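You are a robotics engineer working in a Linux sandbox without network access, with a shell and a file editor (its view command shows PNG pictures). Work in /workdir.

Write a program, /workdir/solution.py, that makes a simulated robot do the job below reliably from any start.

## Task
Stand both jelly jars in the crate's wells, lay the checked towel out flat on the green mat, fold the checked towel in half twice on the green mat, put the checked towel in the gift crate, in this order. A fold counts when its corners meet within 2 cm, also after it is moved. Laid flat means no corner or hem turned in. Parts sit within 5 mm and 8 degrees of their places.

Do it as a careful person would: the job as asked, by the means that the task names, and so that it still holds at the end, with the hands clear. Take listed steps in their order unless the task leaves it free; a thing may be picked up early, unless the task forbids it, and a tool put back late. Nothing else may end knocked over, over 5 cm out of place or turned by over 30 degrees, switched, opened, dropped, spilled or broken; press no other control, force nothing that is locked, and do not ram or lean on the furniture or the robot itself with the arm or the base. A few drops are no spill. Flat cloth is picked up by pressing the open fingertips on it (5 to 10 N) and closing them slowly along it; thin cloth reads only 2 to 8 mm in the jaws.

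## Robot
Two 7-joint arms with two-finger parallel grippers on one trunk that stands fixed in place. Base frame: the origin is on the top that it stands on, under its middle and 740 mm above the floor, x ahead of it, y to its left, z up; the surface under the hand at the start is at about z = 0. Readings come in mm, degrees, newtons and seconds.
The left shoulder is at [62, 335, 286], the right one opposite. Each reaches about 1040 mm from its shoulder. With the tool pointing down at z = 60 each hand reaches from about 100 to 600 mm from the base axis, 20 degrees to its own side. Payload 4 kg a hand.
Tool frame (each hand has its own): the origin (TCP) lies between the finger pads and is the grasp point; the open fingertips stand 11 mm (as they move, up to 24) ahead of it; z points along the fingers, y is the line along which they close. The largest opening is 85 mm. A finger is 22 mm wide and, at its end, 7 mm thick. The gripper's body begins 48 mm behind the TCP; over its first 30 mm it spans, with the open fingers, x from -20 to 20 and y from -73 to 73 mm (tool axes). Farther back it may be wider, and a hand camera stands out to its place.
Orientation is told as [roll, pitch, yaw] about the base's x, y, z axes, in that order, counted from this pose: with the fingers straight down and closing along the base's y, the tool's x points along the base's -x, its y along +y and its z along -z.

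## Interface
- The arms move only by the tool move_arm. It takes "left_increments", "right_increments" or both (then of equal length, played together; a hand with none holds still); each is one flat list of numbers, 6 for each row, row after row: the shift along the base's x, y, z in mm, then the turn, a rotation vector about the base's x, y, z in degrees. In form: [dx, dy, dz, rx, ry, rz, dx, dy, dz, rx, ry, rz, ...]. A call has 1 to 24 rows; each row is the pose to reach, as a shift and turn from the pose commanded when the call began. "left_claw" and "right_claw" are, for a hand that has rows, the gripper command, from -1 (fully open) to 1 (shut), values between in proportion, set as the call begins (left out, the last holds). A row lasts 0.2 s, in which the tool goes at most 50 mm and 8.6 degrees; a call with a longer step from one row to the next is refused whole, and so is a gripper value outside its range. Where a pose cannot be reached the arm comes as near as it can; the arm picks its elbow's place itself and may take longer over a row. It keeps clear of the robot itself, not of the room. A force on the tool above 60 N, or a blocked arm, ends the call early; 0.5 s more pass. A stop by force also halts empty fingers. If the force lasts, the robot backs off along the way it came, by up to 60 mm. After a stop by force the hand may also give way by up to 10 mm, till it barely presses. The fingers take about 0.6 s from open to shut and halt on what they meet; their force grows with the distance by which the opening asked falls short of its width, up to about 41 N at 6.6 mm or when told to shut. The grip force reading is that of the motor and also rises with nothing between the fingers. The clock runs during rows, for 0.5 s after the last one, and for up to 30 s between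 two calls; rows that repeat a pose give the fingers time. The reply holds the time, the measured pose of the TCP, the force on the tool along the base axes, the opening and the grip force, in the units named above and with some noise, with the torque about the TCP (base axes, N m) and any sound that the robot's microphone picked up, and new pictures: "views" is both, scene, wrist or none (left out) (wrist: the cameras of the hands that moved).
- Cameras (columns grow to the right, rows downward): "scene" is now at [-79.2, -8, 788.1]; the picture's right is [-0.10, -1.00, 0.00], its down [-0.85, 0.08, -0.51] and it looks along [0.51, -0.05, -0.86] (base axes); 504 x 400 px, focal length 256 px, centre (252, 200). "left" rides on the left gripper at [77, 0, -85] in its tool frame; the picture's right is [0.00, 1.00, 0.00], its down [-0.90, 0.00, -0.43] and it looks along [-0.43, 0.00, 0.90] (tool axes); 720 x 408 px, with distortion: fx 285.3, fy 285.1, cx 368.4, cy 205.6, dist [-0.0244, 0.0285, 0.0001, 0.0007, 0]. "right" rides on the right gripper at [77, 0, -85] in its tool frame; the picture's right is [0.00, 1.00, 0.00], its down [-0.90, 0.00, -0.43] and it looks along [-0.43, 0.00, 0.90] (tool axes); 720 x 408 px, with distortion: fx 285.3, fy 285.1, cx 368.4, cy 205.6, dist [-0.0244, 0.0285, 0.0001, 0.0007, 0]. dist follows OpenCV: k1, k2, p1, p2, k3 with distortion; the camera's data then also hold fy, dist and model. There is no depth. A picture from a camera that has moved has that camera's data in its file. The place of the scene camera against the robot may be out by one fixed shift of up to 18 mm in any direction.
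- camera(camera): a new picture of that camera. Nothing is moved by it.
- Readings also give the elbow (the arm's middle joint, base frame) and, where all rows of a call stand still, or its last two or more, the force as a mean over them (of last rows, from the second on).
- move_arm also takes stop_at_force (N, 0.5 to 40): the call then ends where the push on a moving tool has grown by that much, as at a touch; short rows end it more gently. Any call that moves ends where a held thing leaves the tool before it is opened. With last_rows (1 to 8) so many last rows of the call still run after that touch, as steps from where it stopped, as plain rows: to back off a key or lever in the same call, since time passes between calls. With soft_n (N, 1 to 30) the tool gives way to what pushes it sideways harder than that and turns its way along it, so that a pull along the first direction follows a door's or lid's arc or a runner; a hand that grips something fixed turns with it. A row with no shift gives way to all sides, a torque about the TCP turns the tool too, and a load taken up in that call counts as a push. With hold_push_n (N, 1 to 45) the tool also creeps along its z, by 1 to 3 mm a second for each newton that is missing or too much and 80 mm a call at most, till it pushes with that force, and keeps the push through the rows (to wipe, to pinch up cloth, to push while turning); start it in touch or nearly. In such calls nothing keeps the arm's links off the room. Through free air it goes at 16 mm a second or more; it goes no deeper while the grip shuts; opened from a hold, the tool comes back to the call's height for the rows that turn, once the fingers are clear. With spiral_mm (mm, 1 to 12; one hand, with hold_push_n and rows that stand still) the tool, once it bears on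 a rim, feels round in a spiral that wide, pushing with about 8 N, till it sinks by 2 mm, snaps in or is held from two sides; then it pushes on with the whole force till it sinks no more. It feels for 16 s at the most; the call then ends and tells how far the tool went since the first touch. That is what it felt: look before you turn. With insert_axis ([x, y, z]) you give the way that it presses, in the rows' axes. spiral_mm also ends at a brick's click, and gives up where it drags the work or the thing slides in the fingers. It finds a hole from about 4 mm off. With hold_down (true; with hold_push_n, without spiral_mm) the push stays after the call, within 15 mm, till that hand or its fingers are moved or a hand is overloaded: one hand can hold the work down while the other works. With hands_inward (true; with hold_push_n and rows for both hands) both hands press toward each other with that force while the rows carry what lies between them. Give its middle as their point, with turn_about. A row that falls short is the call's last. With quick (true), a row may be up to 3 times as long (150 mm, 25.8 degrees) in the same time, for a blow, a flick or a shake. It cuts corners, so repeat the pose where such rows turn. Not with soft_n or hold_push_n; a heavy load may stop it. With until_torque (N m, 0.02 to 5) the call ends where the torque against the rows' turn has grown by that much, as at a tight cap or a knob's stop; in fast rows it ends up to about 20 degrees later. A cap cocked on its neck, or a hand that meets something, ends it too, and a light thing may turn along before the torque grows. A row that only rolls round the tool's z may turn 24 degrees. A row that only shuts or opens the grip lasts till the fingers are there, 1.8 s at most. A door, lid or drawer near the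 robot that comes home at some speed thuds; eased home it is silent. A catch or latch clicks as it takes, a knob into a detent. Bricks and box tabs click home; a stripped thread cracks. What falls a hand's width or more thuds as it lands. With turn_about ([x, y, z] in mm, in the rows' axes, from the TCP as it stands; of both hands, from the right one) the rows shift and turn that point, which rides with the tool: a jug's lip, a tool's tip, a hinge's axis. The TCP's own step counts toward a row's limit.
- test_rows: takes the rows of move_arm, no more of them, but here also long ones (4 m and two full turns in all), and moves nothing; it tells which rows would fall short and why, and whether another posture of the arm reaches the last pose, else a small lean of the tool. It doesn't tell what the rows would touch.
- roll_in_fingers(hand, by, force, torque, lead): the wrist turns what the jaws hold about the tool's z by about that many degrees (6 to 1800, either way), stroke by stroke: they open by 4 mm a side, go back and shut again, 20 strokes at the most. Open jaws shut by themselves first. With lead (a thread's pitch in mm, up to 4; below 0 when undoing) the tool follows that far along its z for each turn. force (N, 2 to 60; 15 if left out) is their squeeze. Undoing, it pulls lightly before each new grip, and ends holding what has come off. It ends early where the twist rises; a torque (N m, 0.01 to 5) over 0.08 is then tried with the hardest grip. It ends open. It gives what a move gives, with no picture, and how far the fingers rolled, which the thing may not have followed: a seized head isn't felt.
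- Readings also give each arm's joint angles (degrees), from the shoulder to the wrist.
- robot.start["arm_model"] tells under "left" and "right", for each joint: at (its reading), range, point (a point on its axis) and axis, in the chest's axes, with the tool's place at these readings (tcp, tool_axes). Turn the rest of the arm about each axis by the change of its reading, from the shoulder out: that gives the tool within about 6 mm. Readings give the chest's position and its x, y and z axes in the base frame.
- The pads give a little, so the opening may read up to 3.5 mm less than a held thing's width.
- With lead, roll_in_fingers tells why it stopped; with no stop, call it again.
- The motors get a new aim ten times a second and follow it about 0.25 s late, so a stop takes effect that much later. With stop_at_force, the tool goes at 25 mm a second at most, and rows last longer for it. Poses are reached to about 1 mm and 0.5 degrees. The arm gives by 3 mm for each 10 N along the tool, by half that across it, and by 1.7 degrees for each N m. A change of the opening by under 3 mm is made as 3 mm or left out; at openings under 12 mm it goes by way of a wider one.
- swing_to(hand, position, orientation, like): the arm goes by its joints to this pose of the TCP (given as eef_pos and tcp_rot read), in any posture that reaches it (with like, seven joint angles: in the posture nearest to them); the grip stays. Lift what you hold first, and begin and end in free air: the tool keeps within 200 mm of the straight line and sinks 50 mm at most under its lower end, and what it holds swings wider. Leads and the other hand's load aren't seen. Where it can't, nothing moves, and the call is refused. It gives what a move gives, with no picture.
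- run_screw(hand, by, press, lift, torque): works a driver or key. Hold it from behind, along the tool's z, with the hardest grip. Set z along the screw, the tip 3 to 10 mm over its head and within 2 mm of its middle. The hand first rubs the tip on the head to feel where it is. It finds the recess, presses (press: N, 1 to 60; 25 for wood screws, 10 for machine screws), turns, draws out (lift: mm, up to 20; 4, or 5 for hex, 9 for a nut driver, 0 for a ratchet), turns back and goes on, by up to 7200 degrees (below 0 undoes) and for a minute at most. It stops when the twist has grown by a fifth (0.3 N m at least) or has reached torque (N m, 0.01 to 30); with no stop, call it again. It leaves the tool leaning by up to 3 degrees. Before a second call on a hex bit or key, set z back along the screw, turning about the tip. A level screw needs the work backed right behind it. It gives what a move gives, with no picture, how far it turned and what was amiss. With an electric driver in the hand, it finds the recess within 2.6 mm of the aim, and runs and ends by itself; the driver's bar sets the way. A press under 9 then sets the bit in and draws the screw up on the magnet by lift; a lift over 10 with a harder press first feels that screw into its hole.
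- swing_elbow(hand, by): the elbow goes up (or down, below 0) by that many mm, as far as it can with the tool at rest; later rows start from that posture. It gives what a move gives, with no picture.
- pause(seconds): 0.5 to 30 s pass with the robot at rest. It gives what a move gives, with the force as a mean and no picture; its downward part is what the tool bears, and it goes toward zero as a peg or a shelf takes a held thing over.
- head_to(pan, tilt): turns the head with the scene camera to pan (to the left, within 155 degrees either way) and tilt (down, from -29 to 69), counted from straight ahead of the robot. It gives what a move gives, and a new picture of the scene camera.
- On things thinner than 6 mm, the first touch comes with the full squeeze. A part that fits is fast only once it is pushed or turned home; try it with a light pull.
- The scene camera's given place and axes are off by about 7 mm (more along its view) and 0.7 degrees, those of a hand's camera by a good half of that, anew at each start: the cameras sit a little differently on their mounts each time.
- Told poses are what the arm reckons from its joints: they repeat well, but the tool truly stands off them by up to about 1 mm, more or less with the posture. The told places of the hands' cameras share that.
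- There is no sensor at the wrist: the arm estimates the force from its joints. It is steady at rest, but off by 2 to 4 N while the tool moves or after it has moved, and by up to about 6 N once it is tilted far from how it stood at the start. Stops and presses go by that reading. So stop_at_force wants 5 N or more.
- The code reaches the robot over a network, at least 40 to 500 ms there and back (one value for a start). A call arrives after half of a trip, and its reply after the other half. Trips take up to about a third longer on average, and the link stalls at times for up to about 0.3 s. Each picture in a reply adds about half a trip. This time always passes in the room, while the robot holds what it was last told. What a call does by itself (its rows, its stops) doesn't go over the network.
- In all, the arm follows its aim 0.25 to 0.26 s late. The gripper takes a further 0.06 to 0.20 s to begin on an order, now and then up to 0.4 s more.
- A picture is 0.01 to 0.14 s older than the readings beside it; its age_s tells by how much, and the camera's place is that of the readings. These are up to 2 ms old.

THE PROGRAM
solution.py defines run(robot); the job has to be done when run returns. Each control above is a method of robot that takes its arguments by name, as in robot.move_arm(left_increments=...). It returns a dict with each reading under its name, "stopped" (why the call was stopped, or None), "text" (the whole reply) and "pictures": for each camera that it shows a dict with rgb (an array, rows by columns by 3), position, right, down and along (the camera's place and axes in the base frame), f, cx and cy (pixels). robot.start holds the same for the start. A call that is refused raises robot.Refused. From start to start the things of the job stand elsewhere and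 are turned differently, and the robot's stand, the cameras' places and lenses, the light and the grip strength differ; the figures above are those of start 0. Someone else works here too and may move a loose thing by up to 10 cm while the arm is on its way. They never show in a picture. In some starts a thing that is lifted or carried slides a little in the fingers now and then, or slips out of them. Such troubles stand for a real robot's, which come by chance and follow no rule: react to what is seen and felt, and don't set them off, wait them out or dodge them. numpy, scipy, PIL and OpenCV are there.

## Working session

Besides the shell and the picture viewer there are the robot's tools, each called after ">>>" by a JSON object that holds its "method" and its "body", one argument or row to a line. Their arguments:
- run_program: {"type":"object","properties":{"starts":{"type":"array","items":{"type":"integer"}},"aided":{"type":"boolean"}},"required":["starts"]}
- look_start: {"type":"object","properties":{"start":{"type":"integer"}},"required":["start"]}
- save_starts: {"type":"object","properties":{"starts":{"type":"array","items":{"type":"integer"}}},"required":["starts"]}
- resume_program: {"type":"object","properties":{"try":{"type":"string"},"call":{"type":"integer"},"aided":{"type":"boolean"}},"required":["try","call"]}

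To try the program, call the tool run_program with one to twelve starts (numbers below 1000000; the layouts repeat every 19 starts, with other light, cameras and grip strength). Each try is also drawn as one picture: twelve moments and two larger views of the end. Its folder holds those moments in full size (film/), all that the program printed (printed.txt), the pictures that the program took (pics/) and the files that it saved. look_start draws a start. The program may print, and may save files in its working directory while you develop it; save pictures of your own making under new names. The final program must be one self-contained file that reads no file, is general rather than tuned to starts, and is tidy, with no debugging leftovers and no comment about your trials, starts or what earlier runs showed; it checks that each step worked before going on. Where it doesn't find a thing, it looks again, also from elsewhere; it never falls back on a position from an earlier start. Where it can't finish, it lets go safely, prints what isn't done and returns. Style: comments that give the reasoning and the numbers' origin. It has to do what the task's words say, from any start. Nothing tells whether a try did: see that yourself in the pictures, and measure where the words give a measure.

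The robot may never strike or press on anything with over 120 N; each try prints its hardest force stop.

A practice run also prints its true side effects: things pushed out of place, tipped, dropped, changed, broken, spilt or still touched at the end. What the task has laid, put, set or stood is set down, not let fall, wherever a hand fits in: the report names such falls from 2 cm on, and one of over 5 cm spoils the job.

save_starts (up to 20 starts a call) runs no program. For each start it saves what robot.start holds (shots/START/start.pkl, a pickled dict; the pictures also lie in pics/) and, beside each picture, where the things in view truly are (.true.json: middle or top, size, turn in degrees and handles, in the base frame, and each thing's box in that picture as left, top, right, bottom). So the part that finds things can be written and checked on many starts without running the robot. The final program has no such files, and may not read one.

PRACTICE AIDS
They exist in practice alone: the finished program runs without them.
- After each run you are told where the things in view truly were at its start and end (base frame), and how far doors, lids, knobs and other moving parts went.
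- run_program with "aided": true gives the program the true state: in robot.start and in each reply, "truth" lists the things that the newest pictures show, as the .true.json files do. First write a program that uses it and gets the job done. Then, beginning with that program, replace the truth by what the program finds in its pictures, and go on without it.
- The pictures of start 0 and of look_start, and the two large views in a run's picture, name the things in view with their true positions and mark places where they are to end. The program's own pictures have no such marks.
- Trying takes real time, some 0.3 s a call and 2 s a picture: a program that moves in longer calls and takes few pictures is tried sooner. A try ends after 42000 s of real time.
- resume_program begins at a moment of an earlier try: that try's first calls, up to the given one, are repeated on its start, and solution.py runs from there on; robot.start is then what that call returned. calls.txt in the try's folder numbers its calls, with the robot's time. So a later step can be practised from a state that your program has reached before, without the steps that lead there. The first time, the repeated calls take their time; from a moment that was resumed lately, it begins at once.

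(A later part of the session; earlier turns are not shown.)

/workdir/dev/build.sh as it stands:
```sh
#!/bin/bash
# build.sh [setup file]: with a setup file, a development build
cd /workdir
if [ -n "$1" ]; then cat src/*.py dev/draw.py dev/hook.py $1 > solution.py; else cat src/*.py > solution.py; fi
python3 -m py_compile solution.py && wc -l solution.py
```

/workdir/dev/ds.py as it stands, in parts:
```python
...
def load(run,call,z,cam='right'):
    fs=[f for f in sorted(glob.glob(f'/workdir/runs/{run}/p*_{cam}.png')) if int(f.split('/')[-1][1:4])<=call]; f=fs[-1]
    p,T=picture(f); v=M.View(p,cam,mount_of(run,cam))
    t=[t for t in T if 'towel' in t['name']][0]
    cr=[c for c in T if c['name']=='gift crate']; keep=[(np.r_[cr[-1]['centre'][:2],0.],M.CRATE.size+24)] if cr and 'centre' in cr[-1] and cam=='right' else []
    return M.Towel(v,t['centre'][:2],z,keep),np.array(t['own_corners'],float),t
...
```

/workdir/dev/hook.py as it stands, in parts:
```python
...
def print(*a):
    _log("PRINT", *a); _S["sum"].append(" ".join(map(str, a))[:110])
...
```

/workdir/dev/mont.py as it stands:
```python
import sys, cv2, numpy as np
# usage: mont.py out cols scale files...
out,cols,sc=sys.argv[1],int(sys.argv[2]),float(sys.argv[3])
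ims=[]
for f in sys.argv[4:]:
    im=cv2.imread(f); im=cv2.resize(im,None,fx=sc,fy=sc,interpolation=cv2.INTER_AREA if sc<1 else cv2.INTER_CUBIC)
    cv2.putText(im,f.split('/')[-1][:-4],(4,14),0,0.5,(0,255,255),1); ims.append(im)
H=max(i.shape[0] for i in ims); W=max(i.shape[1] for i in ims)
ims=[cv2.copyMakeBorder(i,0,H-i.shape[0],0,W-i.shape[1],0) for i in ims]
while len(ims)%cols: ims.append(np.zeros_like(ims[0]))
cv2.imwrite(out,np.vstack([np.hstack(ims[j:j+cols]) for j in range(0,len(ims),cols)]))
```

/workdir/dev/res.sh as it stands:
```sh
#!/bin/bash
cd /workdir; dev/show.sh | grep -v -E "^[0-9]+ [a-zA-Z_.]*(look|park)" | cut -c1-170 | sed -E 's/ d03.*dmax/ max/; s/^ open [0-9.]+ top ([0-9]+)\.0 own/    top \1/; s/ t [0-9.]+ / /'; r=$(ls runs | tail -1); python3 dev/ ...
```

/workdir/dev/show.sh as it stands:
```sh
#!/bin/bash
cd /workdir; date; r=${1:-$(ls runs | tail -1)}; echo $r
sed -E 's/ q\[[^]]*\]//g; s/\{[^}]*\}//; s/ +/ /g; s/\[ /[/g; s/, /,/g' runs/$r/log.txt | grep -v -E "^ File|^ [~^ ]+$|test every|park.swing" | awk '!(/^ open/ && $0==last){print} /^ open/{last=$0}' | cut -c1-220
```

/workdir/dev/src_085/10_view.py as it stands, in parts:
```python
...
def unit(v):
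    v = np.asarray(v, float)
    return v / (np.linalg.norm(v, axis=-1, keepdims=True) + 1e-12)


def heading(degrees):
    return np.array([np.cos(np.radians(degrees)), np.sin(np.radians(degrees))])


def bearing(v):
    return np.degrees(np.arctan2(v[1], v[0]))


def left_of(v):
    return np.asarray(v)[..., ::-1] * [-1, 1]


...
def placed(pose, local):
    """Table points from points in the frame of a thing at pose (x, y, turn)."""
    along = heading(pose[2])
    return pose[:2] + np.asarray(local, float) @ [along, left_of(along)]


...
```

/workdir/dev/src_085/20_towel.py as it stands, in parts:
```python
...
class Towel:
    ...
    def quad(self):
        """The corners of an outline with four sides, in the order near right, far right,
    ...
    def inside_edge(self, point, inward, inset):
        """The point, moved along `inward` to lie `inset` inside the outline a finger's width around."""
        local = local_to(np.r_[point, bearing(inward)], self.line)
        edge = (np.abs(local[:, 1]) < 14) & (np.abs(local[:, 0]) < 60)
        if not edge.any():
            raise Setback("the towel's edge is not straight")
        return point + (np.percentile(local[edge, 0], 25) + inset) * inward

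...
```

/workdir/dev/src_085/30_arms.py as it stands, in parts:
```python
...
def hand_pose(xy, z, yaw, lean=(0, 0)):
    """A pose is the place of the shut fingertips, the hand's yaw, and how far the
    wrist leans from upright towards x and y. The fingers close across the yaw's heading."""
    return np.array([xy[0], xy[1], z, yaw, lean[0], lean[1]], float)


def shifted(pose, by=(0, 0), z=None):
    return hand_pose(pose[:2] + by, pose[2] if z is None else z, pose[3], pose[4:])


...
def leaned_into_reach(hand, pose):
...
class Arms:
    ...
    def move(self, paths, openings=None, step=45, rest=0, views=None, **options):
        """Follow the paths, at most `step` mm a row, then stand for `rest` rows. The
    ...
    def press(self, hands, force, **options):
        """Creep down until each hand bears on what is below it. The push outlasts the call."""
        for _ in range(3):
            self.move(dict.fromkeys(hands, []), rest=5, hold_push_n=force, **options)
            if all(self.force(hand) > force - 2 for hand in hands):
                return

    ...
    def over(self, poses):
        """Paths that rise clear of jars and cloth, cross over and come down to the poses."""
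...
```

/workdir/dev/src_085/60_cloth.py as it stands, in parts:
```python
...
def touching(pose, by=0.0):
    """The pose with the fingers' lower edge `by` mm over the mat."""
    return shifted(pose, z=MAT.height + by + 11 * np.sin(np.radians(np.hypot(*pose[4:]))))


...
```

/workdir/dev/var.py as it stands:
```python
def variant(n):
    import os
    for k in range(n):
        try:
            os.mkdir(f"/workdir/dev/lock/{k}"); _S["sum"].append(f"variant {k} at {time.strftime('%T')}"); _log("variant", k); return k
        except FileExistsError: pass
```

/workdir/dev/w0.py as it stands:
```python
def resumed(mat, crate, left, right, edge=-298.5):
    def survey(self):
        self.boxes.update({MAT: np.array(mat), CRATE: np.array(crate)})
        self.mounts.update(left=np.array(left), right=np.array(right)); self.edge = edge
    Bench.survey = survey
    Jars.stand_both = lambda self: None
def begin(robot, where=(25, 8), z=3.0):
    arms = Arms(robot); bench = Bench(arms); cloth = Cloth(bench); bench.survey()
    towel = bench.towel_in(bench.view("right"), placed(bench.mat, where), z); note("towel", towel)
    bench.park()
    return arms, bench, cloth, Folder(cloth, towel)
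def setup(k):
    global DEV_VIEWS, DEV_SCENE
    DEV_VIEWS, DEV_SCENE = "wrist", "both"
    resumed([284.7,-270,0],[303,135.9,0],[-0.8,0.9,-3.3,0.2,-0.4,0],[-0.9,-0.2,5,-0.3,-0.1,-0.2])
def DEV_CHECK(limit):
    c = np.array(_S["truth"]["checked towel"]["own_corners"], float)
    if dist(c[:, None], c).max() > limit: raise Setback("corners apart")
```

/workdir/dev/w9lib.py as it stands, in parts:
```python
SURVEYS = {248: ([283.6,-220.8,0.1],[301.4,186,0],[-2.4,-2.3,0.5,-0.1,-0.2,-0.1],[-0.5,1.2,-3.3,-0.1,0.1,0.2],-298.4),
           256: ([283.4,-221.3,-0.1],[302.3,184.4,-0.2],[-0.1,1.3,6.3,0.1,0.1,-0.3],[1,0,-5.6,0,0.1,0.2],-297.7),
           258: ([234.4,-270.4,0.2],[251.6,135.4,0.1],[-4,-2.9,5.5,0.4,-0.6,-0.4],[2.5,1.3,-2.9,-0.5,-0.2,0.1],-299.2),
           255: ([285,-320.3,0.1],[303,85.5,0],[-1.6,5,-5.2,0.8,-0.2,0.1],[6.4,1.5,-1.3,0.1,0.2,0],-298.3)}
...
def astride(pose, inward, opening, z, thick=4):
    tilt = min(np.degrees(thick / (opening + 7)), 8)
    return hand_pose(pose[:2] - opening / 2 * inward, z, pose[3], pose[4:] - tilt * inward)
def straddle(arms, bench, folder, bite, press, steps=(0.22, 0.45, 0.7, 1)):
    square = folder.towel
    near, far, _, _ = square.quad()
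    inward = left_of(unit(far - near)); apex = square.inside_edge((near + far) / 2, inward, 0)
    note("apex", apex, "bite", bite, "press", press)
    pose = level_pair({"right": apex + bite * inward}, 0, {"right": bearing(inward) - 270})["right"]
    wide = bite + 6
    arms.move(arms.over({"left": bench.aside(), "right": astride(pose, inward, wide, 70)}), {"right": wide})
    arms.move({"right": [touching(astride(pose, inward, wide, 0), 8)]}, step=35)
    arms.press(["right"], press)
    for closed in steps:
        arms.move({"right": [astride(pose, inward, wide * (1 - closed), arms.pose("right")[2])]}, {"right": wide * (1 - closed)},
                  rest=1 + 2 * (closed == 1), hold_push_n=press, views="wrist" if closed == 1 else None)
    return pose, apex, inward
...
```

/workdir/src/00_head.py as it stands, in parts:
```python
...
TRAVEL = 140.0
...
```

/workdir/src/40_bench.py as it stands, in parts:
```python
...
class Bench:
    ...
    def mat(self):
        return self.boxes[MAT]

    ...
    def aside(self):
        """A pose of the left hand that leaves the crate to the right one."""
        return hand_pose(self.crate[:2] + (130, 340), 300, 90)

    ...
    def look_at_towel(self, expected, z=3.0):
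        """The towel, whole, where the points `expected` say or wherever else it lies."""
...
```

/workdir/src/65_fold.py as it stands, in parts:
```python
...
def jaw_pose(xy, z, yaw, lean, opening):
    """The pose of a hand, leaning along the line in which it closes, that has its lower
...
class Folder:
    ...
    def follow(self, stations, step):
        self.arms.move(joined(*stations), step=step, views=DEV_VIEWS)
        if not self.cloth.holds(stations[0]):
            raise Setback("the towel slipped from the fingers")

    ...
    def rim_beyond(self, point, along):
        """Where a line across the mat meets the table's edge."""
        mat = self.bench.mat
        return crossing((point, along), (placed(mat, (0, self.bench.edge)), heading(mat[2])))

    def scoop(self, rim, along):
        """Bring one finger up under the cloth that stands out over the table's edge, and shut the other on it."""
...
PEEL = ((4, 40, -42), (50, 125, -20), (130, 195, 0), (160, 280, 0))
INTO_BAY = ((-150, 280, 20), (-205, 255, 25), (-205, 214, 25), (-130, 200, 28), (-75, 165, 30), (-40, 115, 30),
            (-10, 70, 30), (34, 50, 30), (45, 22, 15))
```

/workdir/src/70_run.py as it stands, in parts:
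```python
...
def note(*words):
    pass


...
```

```bash
cd /workdir; dev/res.sh right 15
```

```text
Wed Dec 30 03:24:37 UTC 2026
089_start248
TOWEL 0 area 0.24 open 0.27 top 18.0 own [[444,-104,5],[444,-111,9],[439,-105,3],[443,-109,3]] max 10
2 stow4 l:[431.7 526.3 299.7 90.2 -0. -0. ] F[-2.1,-1.8,0.1] w85.3 r:[368.4 -81. 50.3 -90. 0.2 0. ] F[-0.1,-1.1,-1.4] w70.4 
3 stow4 r:[368.6 -80.4 2. -90. 0.1 -0.1] F[0.6,-1.5,-0.8] w70.4 
4 stow4.press r:[368.7 -81.2 -4.9 -90. -0. -0. ] F[-0.9,-3.3,4.8] w70.8 [0.2,-0.41]
5 stow4 r:[368.1 -106.3 -5. -89.9 0. -0.4] F[1.0,3.4,3.6] w70.8 
    top 25 [[441,-114,6],[442,-118,24],[439,-115,3],[440,-118,7]] max 21
6 stow4 r:[369.1 -140.5 -5.1 -89.7 0. -0.1] F[0.5,0.8,2.7] w70.8 
    top 35 [[442,-152,5],[441,-150,24],[439,-150,3],[442,-154,5]] max 21
7 stow4 r:[368.8 -201.2 -4.9 -90.1 0. 0.2] F[-0.2,1.3,1.7] w70.8 
    top 48 [[443,-209,11],[443,-208,31],[438,-208,3],[441,-209,8]] max 28
8 stow4 r:[369. -259.1 -5. -90.2 0. 0.2] F[1.4,2.3,1.3] w70.8 
    top 49 [[444,-264,12],[442,-262,32],[436,-261,3],[442,-265,9]] max 30
9 stow4 r:[368.4 -318.3 -5. -89.6 -0. -0. ] F[1.0,2.3,3.2] w70.8 
    top 48 [[443,-322,12],[442,-320,32],[436,-320,3],[441,-323,9]] max 30
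10 stow4 r:[368.7 -303.4 99. -89.7 -0. 0.2] F[1.2,-1.6,-2.3] w70.4 
    top 47 [[442,-314,16],[441,-316,34],[436,-317,3],[440,-314,13]] max 31
11 stow4.scoop r:[375.7 -540.4 31.6 -180.3 -0.3 -52. ] F[2.1,-1.3,-2.9] w66.4 
12 stow4.scoop r:[375.5 -496. -13.8 -179.7 0.3 -51.9] F[0.2,-2.5,-2.6] w66.4 
13 stow4.scoop r:[375.3 -496.5 26.1 -179.8 0.2 -51.9] F[1.3,-2.4,-2.2] w66.4 
14 stow4.scoop r:[375.2 -502.6 22.9 -179.8 0.3 -51.9] F[0.3,-1.2,-1.1] w53.2 
15 stow4.scoop r:[375.2 -507.6 18.6 -180. -0. -52.4] F[1.3,0.5,0.7] w39.2 
16 stow4.scoop r:[376.4 -513.1 13.9 -180. -0. -51.9] F[1.5,-0.8,-2.2] w26.5 
17 stow4.scoop r:[375.1 -517.4 8.9 -180. -0. -51.9] F[1.3,-0.9,-2.0] w13.2 
18 stow4.scoop r:[375.6 -522. 4.7 -180. -0. -51.9] F[1.0,-0.9,-2.0] w0.0 
NOTE scooped 0.0
19 stow4.lay_back r:[374.8 -148.4 260.1 -179.7 0.1 -17.5] F[2.0,-2.5,-0.4] w0.0 
20 stow4.lay_back r:[374.7 -53.7 210.7 -179.6 0.3 -25.1] F[1.0,-1.4,-0.7] w0.0 
Traceback (most recent call last):
<run_path>.Setback: the towel slipped from the fingers
```

View /workdir/view/m.png

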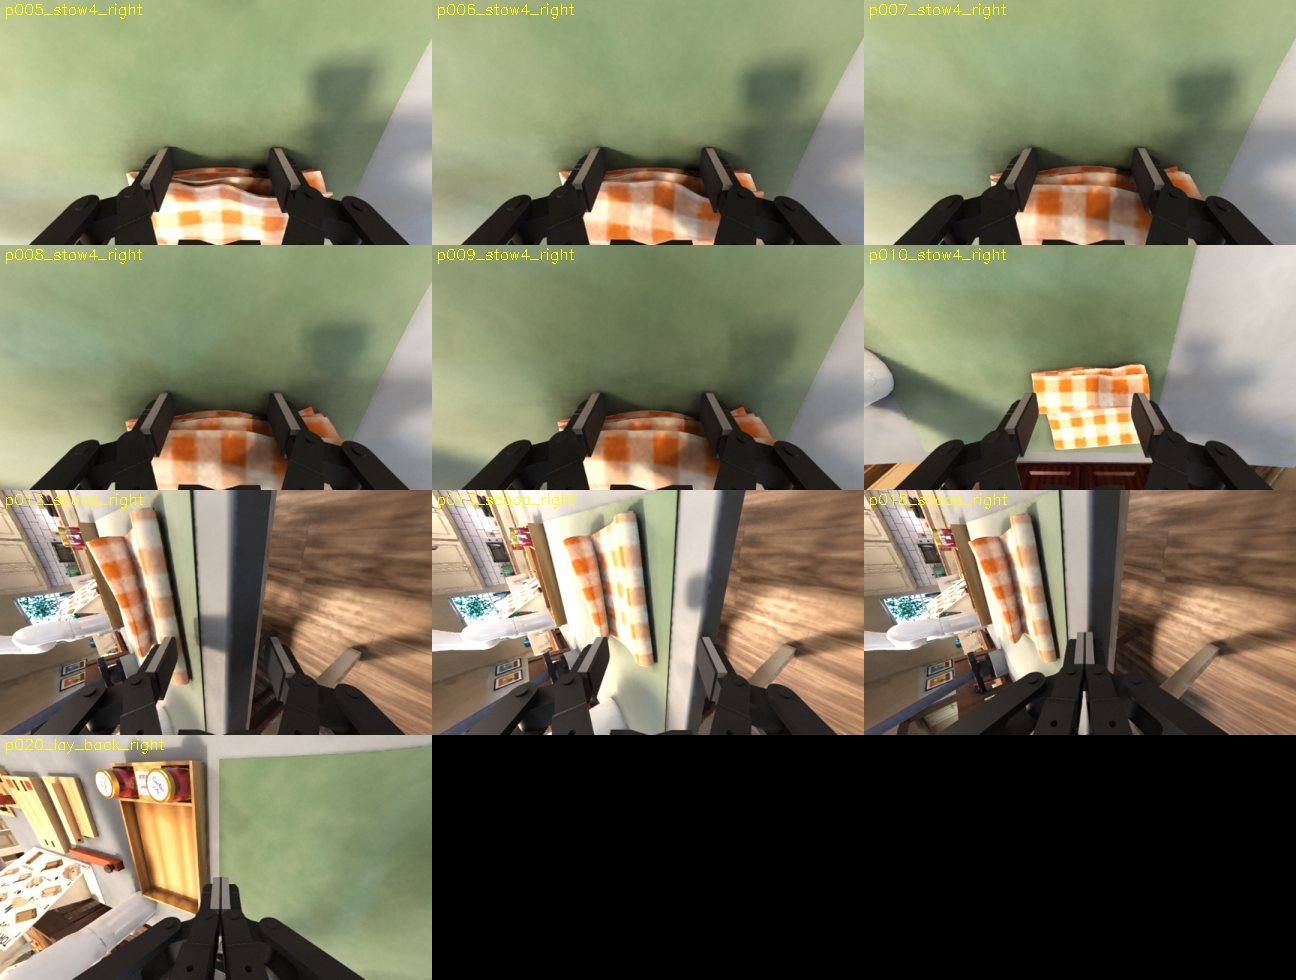

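```bash
cd /workdir; ls -t dev/*.py | head -50 | tr '\n' ' '; echo; for f in dev/[wxyz][0-9]*.py dev/[xy]lib.py dev/e[0-9].py dev/s[0-9].py; do echo "$f: $(grep -o -E '^def [a-z_0-9]+' $f | cut -c5- | tr '\n' ' ')"; done; grep -l -i -E "spatula|wedge|shovel" dev/*.py dev/src_*/*.py
```

```text
dev/w9.py dev/w9lib.py dev/stows.py dev/mock2.py dev/b4.py dev/hook.py dev/tsq.py dev/w8.py dev/w3.py dev/var.py dev/w0.py dev/tflat2.py dev/tflat.py dev/ds.py dev/w4.py dev/tq.py dev/w2.py dev/w1.py dev/s_tmp.py dev/b3.py dev/tcorner.py dev/w6lib.py dev/w7.py dev/w5.py dev/z2.py dev/zoom.py dev/folds.py dev/b2.py dev/lays.py dev/mock.py dev/seq.py dev/b1.py dev/trank.py dev/tseat.py dev/z1.py dev/y3.py dev/y2.py dev/y1b.py dev/y1.py dev/s5.py dev/s7.py dev/x13.py dev/x12.py dev/tstripe.py dev/tseg.py dev/old_towel.py dev/s9.py dev/x11.py dev/x10.py dev/s8.py 
dev/w0.py: resumed begin setup 
dev/w1.py: _run 
dev/w2.py: _run 
dev/w3.py: _run 
dev/w4.py: stow 
dev/w5.py: probe _run 
dev/w6lib.py: 
dev/w7.py: turn_corner _run 
dev/w8.py: scoop nip stow2 _run 
dev/w9.py: setup stow4 _run 
dev/w9lib.py: which spread_now astride straddle lay_back 
dev/x10.py: straddle free_corner fold release look carry stow after_ 
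dev/x11.py: hang_and_lay fold look fold look 
dev/x12.py: midpoint backed pinch3 hang_and_lay fold look see fold after_ 
dev/x13.py: pinch3 probe 
dev/x8.py: tidy pinch2 middle_fold fold1 fold2 common fold2b stow2 after_fold1 
dev/x9.py: tilted check fold look edge_grips release fold look stow 
dev/y1.py: fold page_turn stop 
dev/y1b.py: setup 
dev/y2.py: crease_grip _poses shake see setup 
dev/y3.py: page_turn stow setup 
dev/z1.py: stow _run setup 
dev/z2.py: _run setup 
dev/xlib.py: rpy torpy claw_for tool tp eye short 
dev/ylib.py: log unit dirv ang frame eye claw_for at reach_lean yaw_near pinch 
dev/e1.py: run 
dev/e2.py: yaw_for pinch run 
dev/e3.py: run 
dev/e4.py: which look corner_pose run 
dev/s5.py: common setup 
dev/s6.py: setup 
dev/s7.py: setup 
dev/s8.py: setup 
dev/s9.py: probe setup 
```

```bash
cd /workdir; cat dev/w4.py dev/w5.py dev/w7.py | cut -c1-170
```

```text
def stow(self, bite=46, thick=3.0):
    bench, arms, square = self.bench, self.arms, self.towel
    near_right, far_right, far_left, near_left = square.quad()
    inward = left_of(unit(far_right - near_right))
    point = square.inside_edge((near_right + far_right) / 2, inward, bite)
    pose = level_pair({"right": point}, 0, {"right": bearing(inward) - 90})["right"]
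    arms.move(arms.over({"left": hand_pose(bench.crate[:2] + (130, 340), 300, 90)}))
    self.straddle({"right": EdgeGrip(pose, inward, bite + 6, thick)})
    drop = TOWEL_LONG / 2 - bite
    self.follow([{"right": shifted(pose, 60 * inward, 120)}], 20)
    self.follow([{"right": shifted(pose, 150 * inward, drop + 5)}, {"right": shifted(pose, 160 * inward, drop + 75)}], 20)
    back = -heading(bench.crate[2])
    end = {"right": hand_pose(placed(bench.crate, BAY_MIDDLE + (bite - TOWEL_LONG / 4 - 5, 0)), 22, bench.crate[2] - 90)}
    start, *down = laying_down(end, back, drop)
    self.follow([{"right": shifted(start["right"], z=drop + 75)}], 22)
    arms.reading = arms.robot.pause(seconds=1)
    self.follow([start] + down[:2], 16)
    self.follow(down[2:], 16)
    arms.move({"right": [shifted(arms.pose("right"), 12 * back)]}, {"right": 40}, rest=2)
    arms.move({"right": [shifted(arms.pose("right"), z=200)]}, step=25, views="wrist")
Folder.stow = stow
def probe(self):
    arms = self.arms
    c = np.array(_S["truth"]["checked towel"]["own_corners"], float)[3, :2]
    pose = hand_pose(c + (3, 0), 0, -180)
    arms.move(arms.over({"right": shifted(pose, z=60)}), {"right": 0})
    arms.move({"right": [shifted(pose, z=16)]})
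    arms.press(["right"], 12, views="wrist")
    arms.move({"right": [shifted(pose, (-40, 0), z=70)]}, rest=3, views="wrist")
def _run(robot):
    arms = Arms(robot); bench = Bench(arms); cloth = Cloth(bench); bench.survey()
    folder = Folder(cloth)
    square = bench.towel_in(bench.view("right"), placed(bench.mat, SQUARE), 10.0); note("towel", square)
    folder.stow(square)
V.update({"d": 23, "open": 82, "yaw": -225, "end yaw": 0, "end lean": 28, "end z": 20, "stroke z": 11, "top lean": 20, "end": (17, 34),
          "arc": [(14, -0.93, 62), (55, -0.58, 132), (88, 0, 156), (96, 0.45, 138), (80, 0.72, 106), (38, 0.92, 58), (13, 0.97, 36)]})
def turn_corner(self, strip):
    arms = self.arms
    near_right, far_right, far_left, near_left = strip.quad()
    along = unit(far_left - far_right); back = left_of(along)
    def true_corner(corner, inward):
        a = strip.inside_edge(corner + 25 * inward + 25 * back, back, 0)
        b = strip.inside_edge(corner + 25 * inward + 25 * back, inward, 0)
        return corner + (a - corner) @ back * back + (b - corner) @ inward * inward
    c0, c1 = true_corner(far_right, along), true_corner(far_left, -along)
    start, end = c0 + V["d"] * unit(along + back), c1 + V["end"][0] * back - V["end"][1] * along
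    note("corners", c0, c1, "start", start, "end", end)
    yaw = bearing(along) - 90 + V["yaw"]
    pose = hand_pose(start, 0, yaw)
    middle, half = (start + end) / 2, (end - start) / 2
    path = [{"right": hand_pose(middle + part * half + by * back, z, yaw + V["end yaw"] * (part + 1) / 2, V["top lean"] * by / 100 * back + V["end lean"] * max(part, 0) *
    path.append({"right": hand_pose(end, V["end z"], yaw + V["end yaw"], V["end lean"] * along)})
    arms.move(arms.over({"left": hand_pose((430, 480), 300, 90)}))
    self.check_reach({"right": pose}, *path)
    arms.move(arms.over({"right": shifted(pose, z=60)}), {"right": V["open"]})
    self.pinch({"right": pose})
    self.follow([{"right": shifted(arms.pose("right"), z=28)}], 15)
    if arms.width("right") < 3.5: raise Setback("one layer")
    self.follow(path[:3], 25); self.follow(path[3:5], 25); self.follow(path[5:], 20)
    arms.move({"right": []}, {"right": 60}, rest=2, views=DEV_VIEWS)
    arms.move({"right": [shifted(arms.pose("right"), 30 * along, 30), shifted(arms.pose("right"), 50 * along, 90)]}, step=15, rest=2, views=DEV_VIEWS)
    out = -unit(back - along)
    flat = hand_pose(c1 - 75 * out, V["stroke z"], yaw)
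    arms.move({"right": [shifted(flat, z=90), shifted(flat, z=50)]}, {"right": 0}, views=DEV_VIEWS)
    arms.move({"right": [flat, shifted(flat, 80 * out)]}, step=10, views=DEV_VIEWS)
    arms.move({"right": [shifted(flat, 80 * out, TRAVEL)]}, step=25, views=DEV_VIEWS)
    DEV_CHECK(22)
    return self.look_at_square()
Folder.fold_across = turn_corner
def _run(robot):
    arms, bench, cloth, folder, strip = begin(robot)
    square = folder.fold_across(strip)
    folder.stow(square)
```

```bash
cd /workdir; cat >> dev/w9lib.py <<'EOF'
def two_hand(arms, bench, folder, form, side=-42, bite=24, lift=34, inward_by=5, deep=24, opening=50, lean=50, z=8):
    square = folder.towel
    near, far, _, _ = square.quad()
    inward = left_of(unit(far - near)); ahead = unit(far - near)
    apex = square.inside_edge((near + far) / 2, inward, 0)
    spot = square.inside_edge(apex + side * ahead, inward, 0)
    def shovel(by, w, height=z): return jaw_pose(apex + by * inward, height, bearing(inward) - 270, -lean * inward, w)
    if form == 2:
        pose = leaned_into_reach("left", hand_pose(spot + bite * inward, 0, bearing(inward) - 90)); wide = bite + 6
        note("left", pose)
        arms.move(arms.over({"left": astride(pose, inward, wide, 60), "right": shovel(-50, opening, 30)}), {"left": wide, "right": opening})
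        arms.move({"left": [touching(astride(pose, inward, wide, 0), 8)]}, step=35)
        arms.press(["left"], 6)
        for w, rest in ((wide / 2, 1), (0, 3)):
            arms.move({"left": [astride(pose, inward, w, arms.pose("left")[2])]}, {"left": w}, rest=rest, hold_push_n=6, views="wrist" if w == 0 else None)
    else:
        pose = hand_pose(spot + bite * inward, 0, bearing(inward), 30 * inward); wide = 30
        arms.move(arms.over({"left": shifted(pose, z=60), "right": shovel(-50, opening, 30)}), {"left": wide, "right": opening})
        arms.move({"left": [touching(pose, 8)]}, step=35)
        arms.press(["left"], 7)
        arms.move({"left": []}, {"left": 0}, rest=3, hold_push_n=7, views="wrist")
    arms.move({"left": [shifted(arms.pose("left"), inward_by * inward, lift)], "right": [shovel(-20, opening)]}, step=12, rest=1, views="wrist")
    arms.move({"right": [shovel(deep, opening)]}, step=8, rest=1, views="wrist")
    arms.move({"left": [shifted(arms.pose("left"), z=lift - 6)], "right": []}, {"left": 30}, rest=2, views="wrist")
    arms.move({"left": [shifted(arms.pose("left"), 30 * inward, 150)]}, step=30)
    for w in np.linspace(opening, 0, 5)[1:]:
        arms.move({"right": [shovel(deep, w)]}, {"right": w}, rest=1 + 2 * (w == 0), views="wrist" if w == 0 else None)
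    arms.move(arms.over({"left": bench.aside()}))
    return apex + deep * inward, inward
def lay_back(arms, bench, folder, start, along):
    yaw = arms.pose("right")[3]
    up = [hand_pose(start + on * along, z, yaw, lean * along) for on, z, lean in PEEL]
    end = folder.rim_beyond(start, along) + 215 * along
    down = [hand_pose(end + (45 - x) * along, z - 3, yaw, -lean * along) for x, z, lean in INTO_BAY[1:]]
    folder.follow([{"right": up}], 25)
    folder.follow([{"right": down[:2]}], 25)
    folder.follow([{"right": down[2:]}], 16)
    arms.move({"right": [shifted(arms.pose("right"), -8 * along)]}, {"right": 30}, rest=2)
    arms.move({"right": [shifted(arms.pose("right"), z=TRAVEL)]}, step=25)
    frame = np.array([95, 0]) + np.array([105, 140]) * [(-1, -1), (-1, 1), (1, -1), (1, 1)]
    folder.towel = bench.look_at_towel(placed(bench.mat, frame), 10.0); note("towel", folder.towel)
EOF
cat > dev/w9.py <<'EOF'
def setup(k):
    global DEV_VIEWS, DEV_SCENE
    DEV_VIEWS, DEV_SCENE = "wrist", None
    resumed(*SURVEYS[248])
def _run(robot):
    k = variant(2)
    arms, bench, cloth, folder = begin(robot, (95, 0), 10.0)
    start, along = two_hand(arms, bench, folder, *[(2,), (1, -38, 10)][k])
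    lay_back(arms, bench, folder, start, along)
EOF
rm -rf dev/lock; mkdir -p dev/lock; dev/build.sh "dev/var.py dev/w0.py dev/w9lib.py dev/w9.py"
```

```text
1916 solution.py
```

>>> {"method": "resume_program", "body": {
  "try": "087_start248",
  "call": 149,
  "aided": true
}}

```text
start 248: the program ran to its end; ended at 430 s after 24 calls; force stops 0; side effects: none; picture: runs/090_start248/film.png
truly, at the start (base frame, mm): cactus jelly jar middle [537.0, 324.0, 41.0], turned -132.0 degrees; cactus jelly jar middle [447.0, 370.0, 41.0], turned 177.0 degrees; checked towel middle [593.0, -257.0, 26.0], its own corners [[711.0, -332.0, 23.0], [637.0, -345.0, 1.0], [519.0, -190.0, 2.0], [674.0, -308.0, 37.0]], 19% lying open; green mat top [285.0, -220.0, 2.0], turned 90.0 degrees; gift crate top [269.0, 185.0, 5.0], turned 90.0 degrees; gift crate middle [303.0, 185.0, 20.0], turned 90.0 degrees
truly, at the end (base frame, mm): cactus jelly jar middle [438.0, 118.0, 46.0], turned -131.0 degrees; cactus jelly jar middle [438.0, 252.0, 46.0], turned 172.0 degrees; checked towel middle [362.0, -186.0, 17.0], its own corners [[362.0, -80.0, 3.0], [405.0, -129.0, 6.0], [424.0, -104.0, 3.0], [324.0, -205.0, 3.0]], 27% lying open; green mat top [285.0, -220.0, 2.0], turned 90.0 degrees; gift crate top [269.0, 185.0, 5.0], turned 90.0 degrees; gift crate middle [303.0, 185.0, 20.0], turned 90.0 degrees
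variant 0 at 03:30:29 | 0.24 | 0.25 | sim 430s wall 492s
```

```bash
cd /workdir; dev/res.sh right 15; r=$(ls runs | tail -1); python3 dev/mont.py view/m.png 3 0.6 $(ls runs/$r/p*.png | head -12)
```

```text
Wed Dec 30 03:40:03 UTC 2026
090_start248
variant 0
TOWEL 0 area 0.24 open 0.27 top 18.0 own [[444,-104,5],[444,-111,9],[439,-105,3],[443,-109,3]] max 10
NOTE left [333.1 -296.6 0. 0. 0. 0. ]
2 two_hand l:[334.2 -311.9 113.7 0. -3.5 2.5] F[-1.4,-1.0,-1.0] w30.4 r:[375.3 -352.3 109.3 -179.8 -0.1 -50.3] F[1.5,-2.4,-3.4] w50.4 
3 two_hand l:[332.8 -311.8 59.3 -0. -2.5 0.8] F[-0.4,-0.2,0.7] w30.4 r:[375.1 -351.9 47.4 -179.8 -0.1 -50.3] F[3.0,-0.3,-0.3] w50.4 
4 two_hand l:[333.5 -310.8 11.4 0. -2.6 -0.2] F[-0.5,-0.1,-1.2] w30.4 
5 two_hand.press l:[333.8 -311.7 7. 0. -2.6 -0.1] F[0.2,-0.3,5.3] w30.4 [0.25,-0.13]
6 two_hand l:[333.8 -306.3 7.3 0.1 -2.5 -1.2] F[-0.1,-4.7,4.5] w14.8 [0.32,-0.17]
7 two_hand l:[333. -297.6 7.9 0.2 -2.2 -2. ] F[0.3,-3.8,6.8] w5.2 [0.12,-0.09]
8 two_hand l:[332.3 -289. 28.4 0.2 -2.2 -2.8] F[1.3,-2.2,-1.7] w1.3 r:[375.1 -322.1 24.9 -179.8 -0.1 -50.2] F[1.0,-0.8,-1.1] w50.4 
9 two_hand r:[375.6 -280.3 25.1 -180.2 0.1 -50.4] F[2.2,-5.9,-2.4] w50.4 
10 two_hand l:[333.5 -288.1 27.9 -0. -2.3 -2.5] F[-1.2,2.4,0.0] w29.5 r:[375.3 -280.6 25.1 -179.8 0.2 -50.3] F[2.7,-5.6,-2.4] w50.4 
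11 two_hand l:[332.5 -258.9 150.5 -0.1 -2.3 -2.8] F[-0.6,-2.4,-0.7] w30.0 
12 two_hand r:[374.8 -282.9 22.1 -180.2 0.1 -50. ] F[1.2,-0.5,-2.0] w37.2 
13 two_hand r:[375.5 -288.1 16.9 -180. -0.3 -49.9] F[0.9,-1.4,-1.7] w25.2 
14 two_hand r:[375.2 -293.4 12.9 -180.2 -0.2 -49.9] F[1.7,-1.8,-0.5] w14.0 
15 two_hand r:[374.8 -294.8 11.7 -179.4 0.5 -50.7] F[4.3,0.3,7.5] w10.4 
16 two_hand l:[431.3 526.5 300.2 90.1 -0.2 0.3] F[-0.8,-2.5,-0.3] w30.0 
17 lay_back r:[375. -137.9 276.8 -180. -0.1 0.2] F[1.0,-2.3,-2.5] w11.6 
18 lay_back r:[374.8 -54.2 210.2 -179.3 0.2 -24.7] F[0.3,-2.4,-2.4] w11.2 
19 lay_back r:[375.5 -304.5 19.1 -179.8 0.1 -15. ] F[1.4,-1.9,0.7] w11.2 
20 lay_back r:[375.3 -312.4 18.9 -179.8 0.1 -15. ] F[1.7,-1.6,-0.8] w30.4 
21 lay_back r:[375.2 -312.5 140.6 -179.8 -0. -15. ] F[1.9,-1.8,-1.5] w30.4 
TOWEL 24 area 0.25 open 0.27 top 45.0 own [[362,-80,3],[405,-129,6],[424,-104,3],[324,-205,3]] max 142
```

View /workdir/view/m.png

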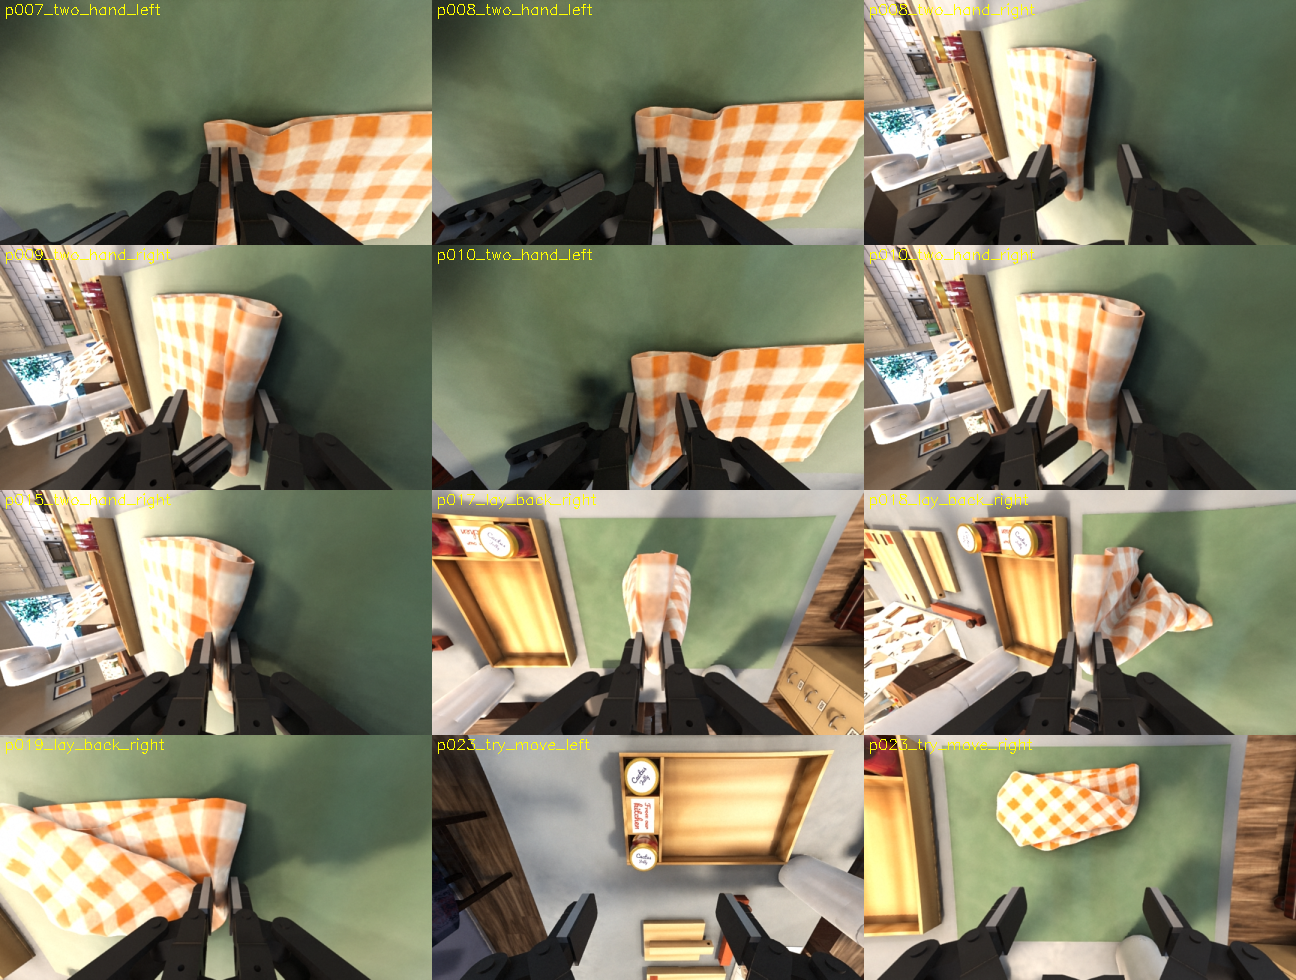

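```bash
cd /workdir; sed -i 's/ and any(w in tag for w in ("turn_".*"press")): _log/ and "look" not in tag and "try_move" not in tag and "pick" not in tag: _log/' dev/hook.py; grep -n "not in tag" dev/hook.py; python3 - <<'EOF'
import json,glob,cv2,numpy as np
for f in sorted(glob.glob('runs/090_start248/p*.json')):
    t=[x for x in json.load(open(f))['truth'] or [] if 'towel' in x['name']]
    if t: print(f[-28:], t[0]['own_corners'], t[0]['top_z'])
ims=[cv2.resize(cv2.imread(f'runs/090_start248/{n}.png')[30:400,200:540],None,fx=1.6,fy=1.6,interpolation=cv2.INTER_CUBIC) for n in ('p008_two_hand_right','p009_two_hand_right','p015_two_hand_right')]
cv2.imwrite('view/m.png',np.hstack(ims))
EOF
```

```text
51:            if st.get("pictures") and st.get("truth") and "look" not in tag and "try_move" not in tag and "pick" not in tag: _log("      ", _truth_line())
t248/p007_two_hand_left.json [[442.0, -105.0, 5.0], [442.0, -113.0, 10.0], [439.0, -105.0, 3.0], [443.0, -109.0, 4.0]] 21.0
t248/p008_two_hand_left.json [[442.0, -105.0, 5.0], [442.0, -113.0, 10.0], [439.0, -105.0, 3.0], [443.0, -109.0, 4.0]] 30.0
248/p008_two_hand_right.json [[442.0, -105.0, 5.0], [442.0, -113.0, 10.0], [439.0, -105.0, 3.0], [443.0, -109.0, 4.0]] 30.0
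248/p009_two_hand_right.json [[442.0, -105.0, 5.0], [442.0, -113.0, 10.0], [439.0, -105.0, 3.0], [443.0, -109.0, 4.0]] 32.0
t248/p010_two_hand_left.json [[442.0, -105.0, 5.0], [442.0, -113.0, 10.0], [439.0, -105.0, 3.0], [443.0, -109.0, 4.0]] 33.0
248/p010_two_hand_right.json [[442.0, -105.0, 5.0], [442.0, -113.0, 10.0], [439.0, -105.0, 3.0], [443.0, -109.0, 4.0]] 33.0
248/p015_two_hand_right.json [[442.0, -105.0, 5.0], [442.0, -113.0, 10.0], [439.0, -105.0, 3.0], [443.0, -109.0, 4.0]] 28.0
248/p017_lay_back_right.json [[349.0, -86.0, 3.0], [397.0, -139.0, 85.0], [419.0, -141.0, 69.0], [333.0, -201.0, 3.0]] 290.0
248/p018_lay_back_right.json [[359.0, -75.0, 3.0], [401.0, -50.0, 19.0], [425.0, -62.0, 3.0], [318.0, -187.0, 3.0]] 225.0
248/p019_lay_back_right.json [[362.0, -80.0, 3.0], [405.0, -129.0, 6.0], [424.0, -105.0, 3.0], [323.0, -204.0, 3.0]] 46.0
t248/p023_try_move_left.json [[362.0, -80.0, 3.0], [405.0, -129.0, 6.0], [424.0, -104.0, 3.0], [324.0, -205.0, 3.0]] 45.0
248/p023_try_move_right.json [[362.0, -80.0, 3.0], [405.0, -129.0, 6.0], [424.0, -104.0, 3.0], [324.0, -205.0, 3.0]] 45.0
```

View /workdir/view/m.png

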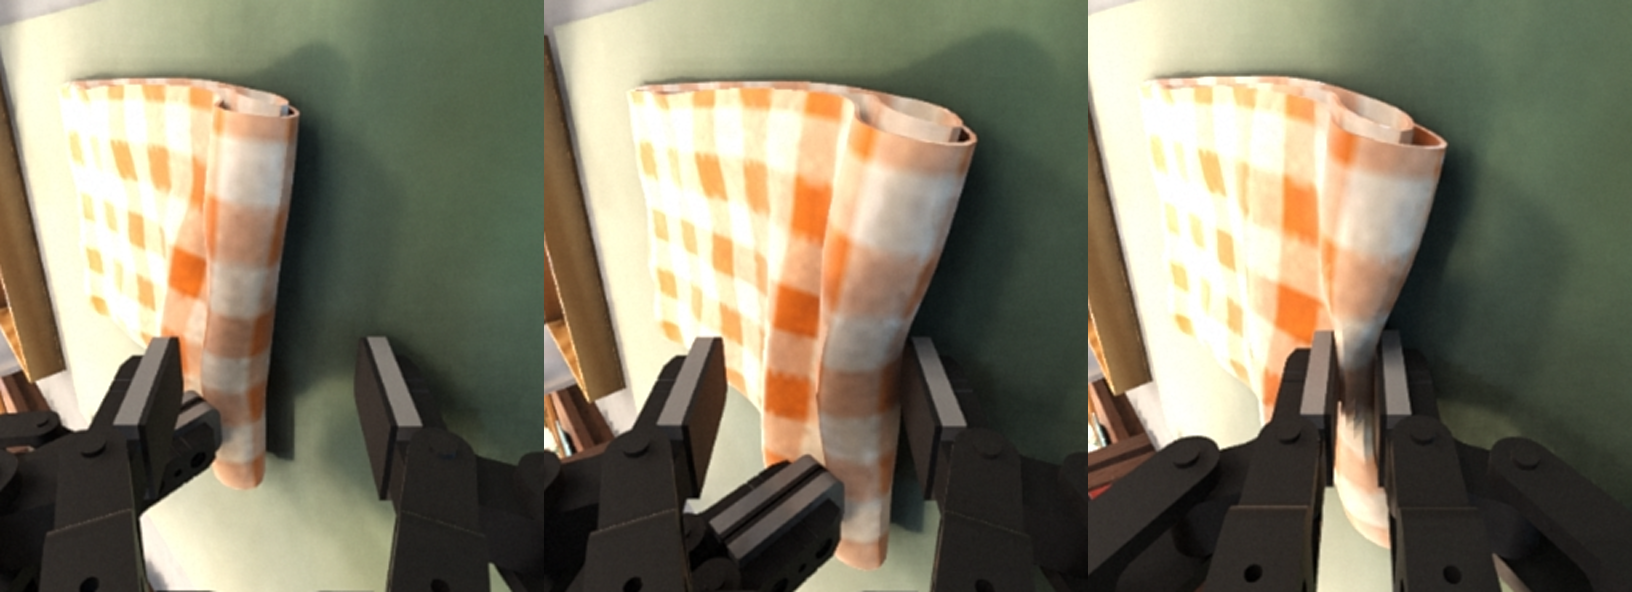

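```bash
cd /workdir; sed -i 's/def straddle(arms, bench, folder, bite, press, steps=(0.22, 0.45, 0.7, 1)):/def straddle(arms, bench, folder, bite, press, thick=4, steps=(0.22, 0.45, 0.7, 1)):/; s/astride(pose, inward, wide, 70)/astride(pose, inward, wide, 70, thick)/; s/touching(astride(pose, inward, wide, 0), 8)\]}, step=35)\n    arms.press(\["right"\]/X/; s/arms.move({"right": \[touching(astride(pose, inward, wide, 0), 8)/arms.move({"right": [touching(astride(pose, inward, wide, 0, thick), 4)/; s/astride(pose, inward, wide \* (1 - closed), arms.pose("right")\[2\])/astride(pose, inward, wide * (1 - closed), arms.pose("right")[2], thick)/' dev/w9lib.py
cat > dev/w9.py <<'EOF'
def setup(k):
    global DEV_VIEWS, DEV_SCENE
    DEV_VIEWS, DEV_SCENE = "wrist", None
    resumed(*SURVEYS[248])
def stow3(arms, bench, folder, bite, press, thick, pin=12):
    global SCOOP
    pose, apex, inward = straddle(arms, bench, folder, bite, press, thick)
    along = heading(bench.mat[2] + 90)
    rim = folder.rim_beyond(apex, along)
    end = hand_pose(rim + pin * along, 12, bearing(along) - 270)
    folder.follow([{"right": [shifted(arms.pose("right"), z=12), end]}], 16)
    for opening in (30, 66):
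        arms.move({"right": [astride(end, along, opening, 12, 0)]}, {"right": opening}, rest=1)
    arms.move({"right": [shifted(arms.pose("right"), z=60)]}, step=25)
    SCOOP = ((70, 10), (60, -60), (2.5, -66), (2.5, 4))
    folder.scoop(rim, along)
    yaw = arms.pose("right")[3]
    folder.follow([{"right": [hand_pose(rim + on * along, z, yaw, lean * along) for on, z, lean in PEEL]}], 25)
def _run(robot):
    arms, bench, cloth, folder = begin(robot, (95, 0), 10.0)
    stow3(arms, bench, folder, 72, 11, 2)
EOF
dev/build.sh "dev/var.py dev/w0.py dev/w9lib.py dev/w9.py"
```

```text
1928 solution.py
```

>>> {"method": "resume_program", "body": {
  "try": "087_start248",
  "call": 149,
  "aided": true
}}

```text
start 248: the program ran to its end; ended at 416 s after 21 calls; force stops 0; side effects: gift towel is still touched; picture: runs/091_start248/film.png
truly, at the start (base frame, mm): cactus jelly jar middle [537.0, 324.0, 41.0], turned -132.0 degrees; cactus jelly jar middle [447.0, 370.0, 41.0], turned 177.0 degrees; checked towel middle [593.0, -257.0, 26.0], its own corners [[711.0, -332.0, 23.0], [637.0, -345.0, 1.0], [519.0, -190.0, 2.0], [674.0, -308.0, 37.0]], 19% lying open; green mat top [285.0, -220.0, 2.0], turned 90.0 degrees; gift crate top [269.0, 185.0, 5.0], turned 90.0 degrees; gift crate middle [303.0, 185.0, 20.0], turned 90.0 degrees
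truly, at the end (base frame, mm): cactus jelly jar middle [438.0, 118.0, 46.0], turned -131.0 degrees; cactus jelly jar middle [438.0, 252.0, 46.0], turned 172.0 degrees; checked towel middle [370.0, -359.0, 130.0], its own corners [[351.0, -327.0, 3.0], [432.0, -378.0, 75.0], [429.0, -386.0, 75.0], [342.0, -391.0, 3.0]], 13% lying open; green mat top [285.0, -220.0, 2.0], turned 90.0 degrees; gift crate top [269.0, 185.0, 5.0], turned 90.0 degrees; press lid middle [348.0, 565.0, 21.0], turned 90.0 degrees; press lever middle [190.0, 530.0, 25.0], turned 180.0 degrees; press base middle [310.0, 780.0, 14.0], turned 90.0 degrees
0.24 | sim 416s wall 459s
```

```bash
cd /workdir; dev/res.sh right 15
```

```text
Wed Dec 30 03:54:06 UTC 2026
091_start248
TOWEL 0 area 0.24 open 0.27 top 18.0 own [[444,-104,5],[444,-111,9],[439,-105,3],[443,-109,3]] max 10
NOTE apex [375.1 -320.6] bite 72 press 11
2 stow3.straddle l:[431.6 526.2 299.8 90.1 -0. 0.1] F[-1.1,-1.2,0.6] w85.3 r:[375.5 -288.6 70.3 -180. 0. -1.5] F[1.2,-0.9,-2.1] w78.4 
3 stow3.straddle r:[374.6 -287.2 6.4 -180. 0.1 -1.5] F[-0.3,-1.4,-1.2] w78.4 
4 straddle.press r:[375.3 -286.4 -6.8 -179.9 -0.1 -1.7] F[1.0,-1.4,10.5] w79.9 [0.55,0.07]
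5 stow3.straddle r:[375.9 -277.3 -1.2 -179.5 -0.3 -2. ] F[-0.7,-0.2,25.4] w61.6 [0.7,0.55]
6 stow3.straddle r:[375.3 -269.7 3. -180.3 -0. -2.4] F[0.5,0.8,18.7] w42.4 [0.64,0.14]
7 stow3.straddle r:[375.7 -262. 4.5 -180.2 -0.1 -3.3] F[1.7,-1.7,13.9] w24.4 [0.28,0.08]
8 stow3.straddle r:[374.4 -252.2 5.1 -180.2 0.2 -7.7] F[0.7,-6.6,8.7] w6.4 [0.03,-0.05]
    top 45 [[445,-102,5],[445,-113,11],[439,-105,3],[444,-107,3]] max 13
9 stow3 r:[373.6 -504.4 7.9 -179.9 0.2 -0.3] F[0.9,1.4,-0.3] w4.1 
    top 48 [[445,-342,6],[445,-360,10],[441,-334,3],[446,-346,5]] max 27
10 stow3 r:[375.1 -521.2 12. -179.9 0.3 0.3] F[1.9,-2.7,-1.2] w30.0 
11 stow3 r:[376. -540.8 12.1 -180. -0.3 -0.1] F[0.9,-1.0,-1.5] w65.9 
12 stow3 r:[375.6 -540.4 60.4 -179.9 -0.4 0.1] F[1.8,-1.2,-2.3] w65.9 
13 stow3.scoop r:[375.6 -563.7 31. -179.9 0.2 -52.3] F[2.4,-2.6,-3.3] w65.9 
14 stow3.scoop r:[376. -498.3 -42.4 -179.6 0.1 -51.9] F[1.2,-5.6,-0.1] w72.8 
    top 24 [[444,-346,6],[445,-364,10],[440,-339,3],[446,-350,5]] max 26
15 stow3.scoop r:[374.8 -494.2 25. -179.6 0.1 -51.9] F[1.4,-0.2,-1.1] w66.4 
    top 77 [[445,-346,6],[446,-363,11],[440,-339,3],[446,-350,5]] max 26
16 stow3.scoop r:[375.3 -502.8 22.5 -180.3 -0. -51.9] F[1.8,-0.3,-1.2] w53.6 
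17 stow3.scoop r:[375.6 -508.3 18.8 -179.8 0.4 -52. ] F[1.7,-0.9,-1.8] w39.6 
18 stow3.scoop r:[375.4 -513.2 13.8 -179.9 0.3 -52. ] F[1.5,-1.4,-2.4] w26.5 
19 stow3.scoop r:[375. -517.1 9.3 -180.1 -0.4 -51.9] F[0.4,-1.1,-2.8] w10.8 
20 stow3.scoop r:[375.5 -521. 4.7 -179.7 0.3 -52.1] F[1.5,0.0,1.8] w3.2 
    top 43 [[444,-346,6],[446,-363,11],[440,-339,3],[446,-350,5]] max 26
NOTE scooped 3.2
21 stow3 r:[374.9 -359.1 279.4 -179.9 -0.1 -0. ] F[1.1,-3.6,-1.0] w2.0 
    top 291 [[354,-329,3],[444,-362,76],[433,-378,75],[343,-391,3]] max 128
```

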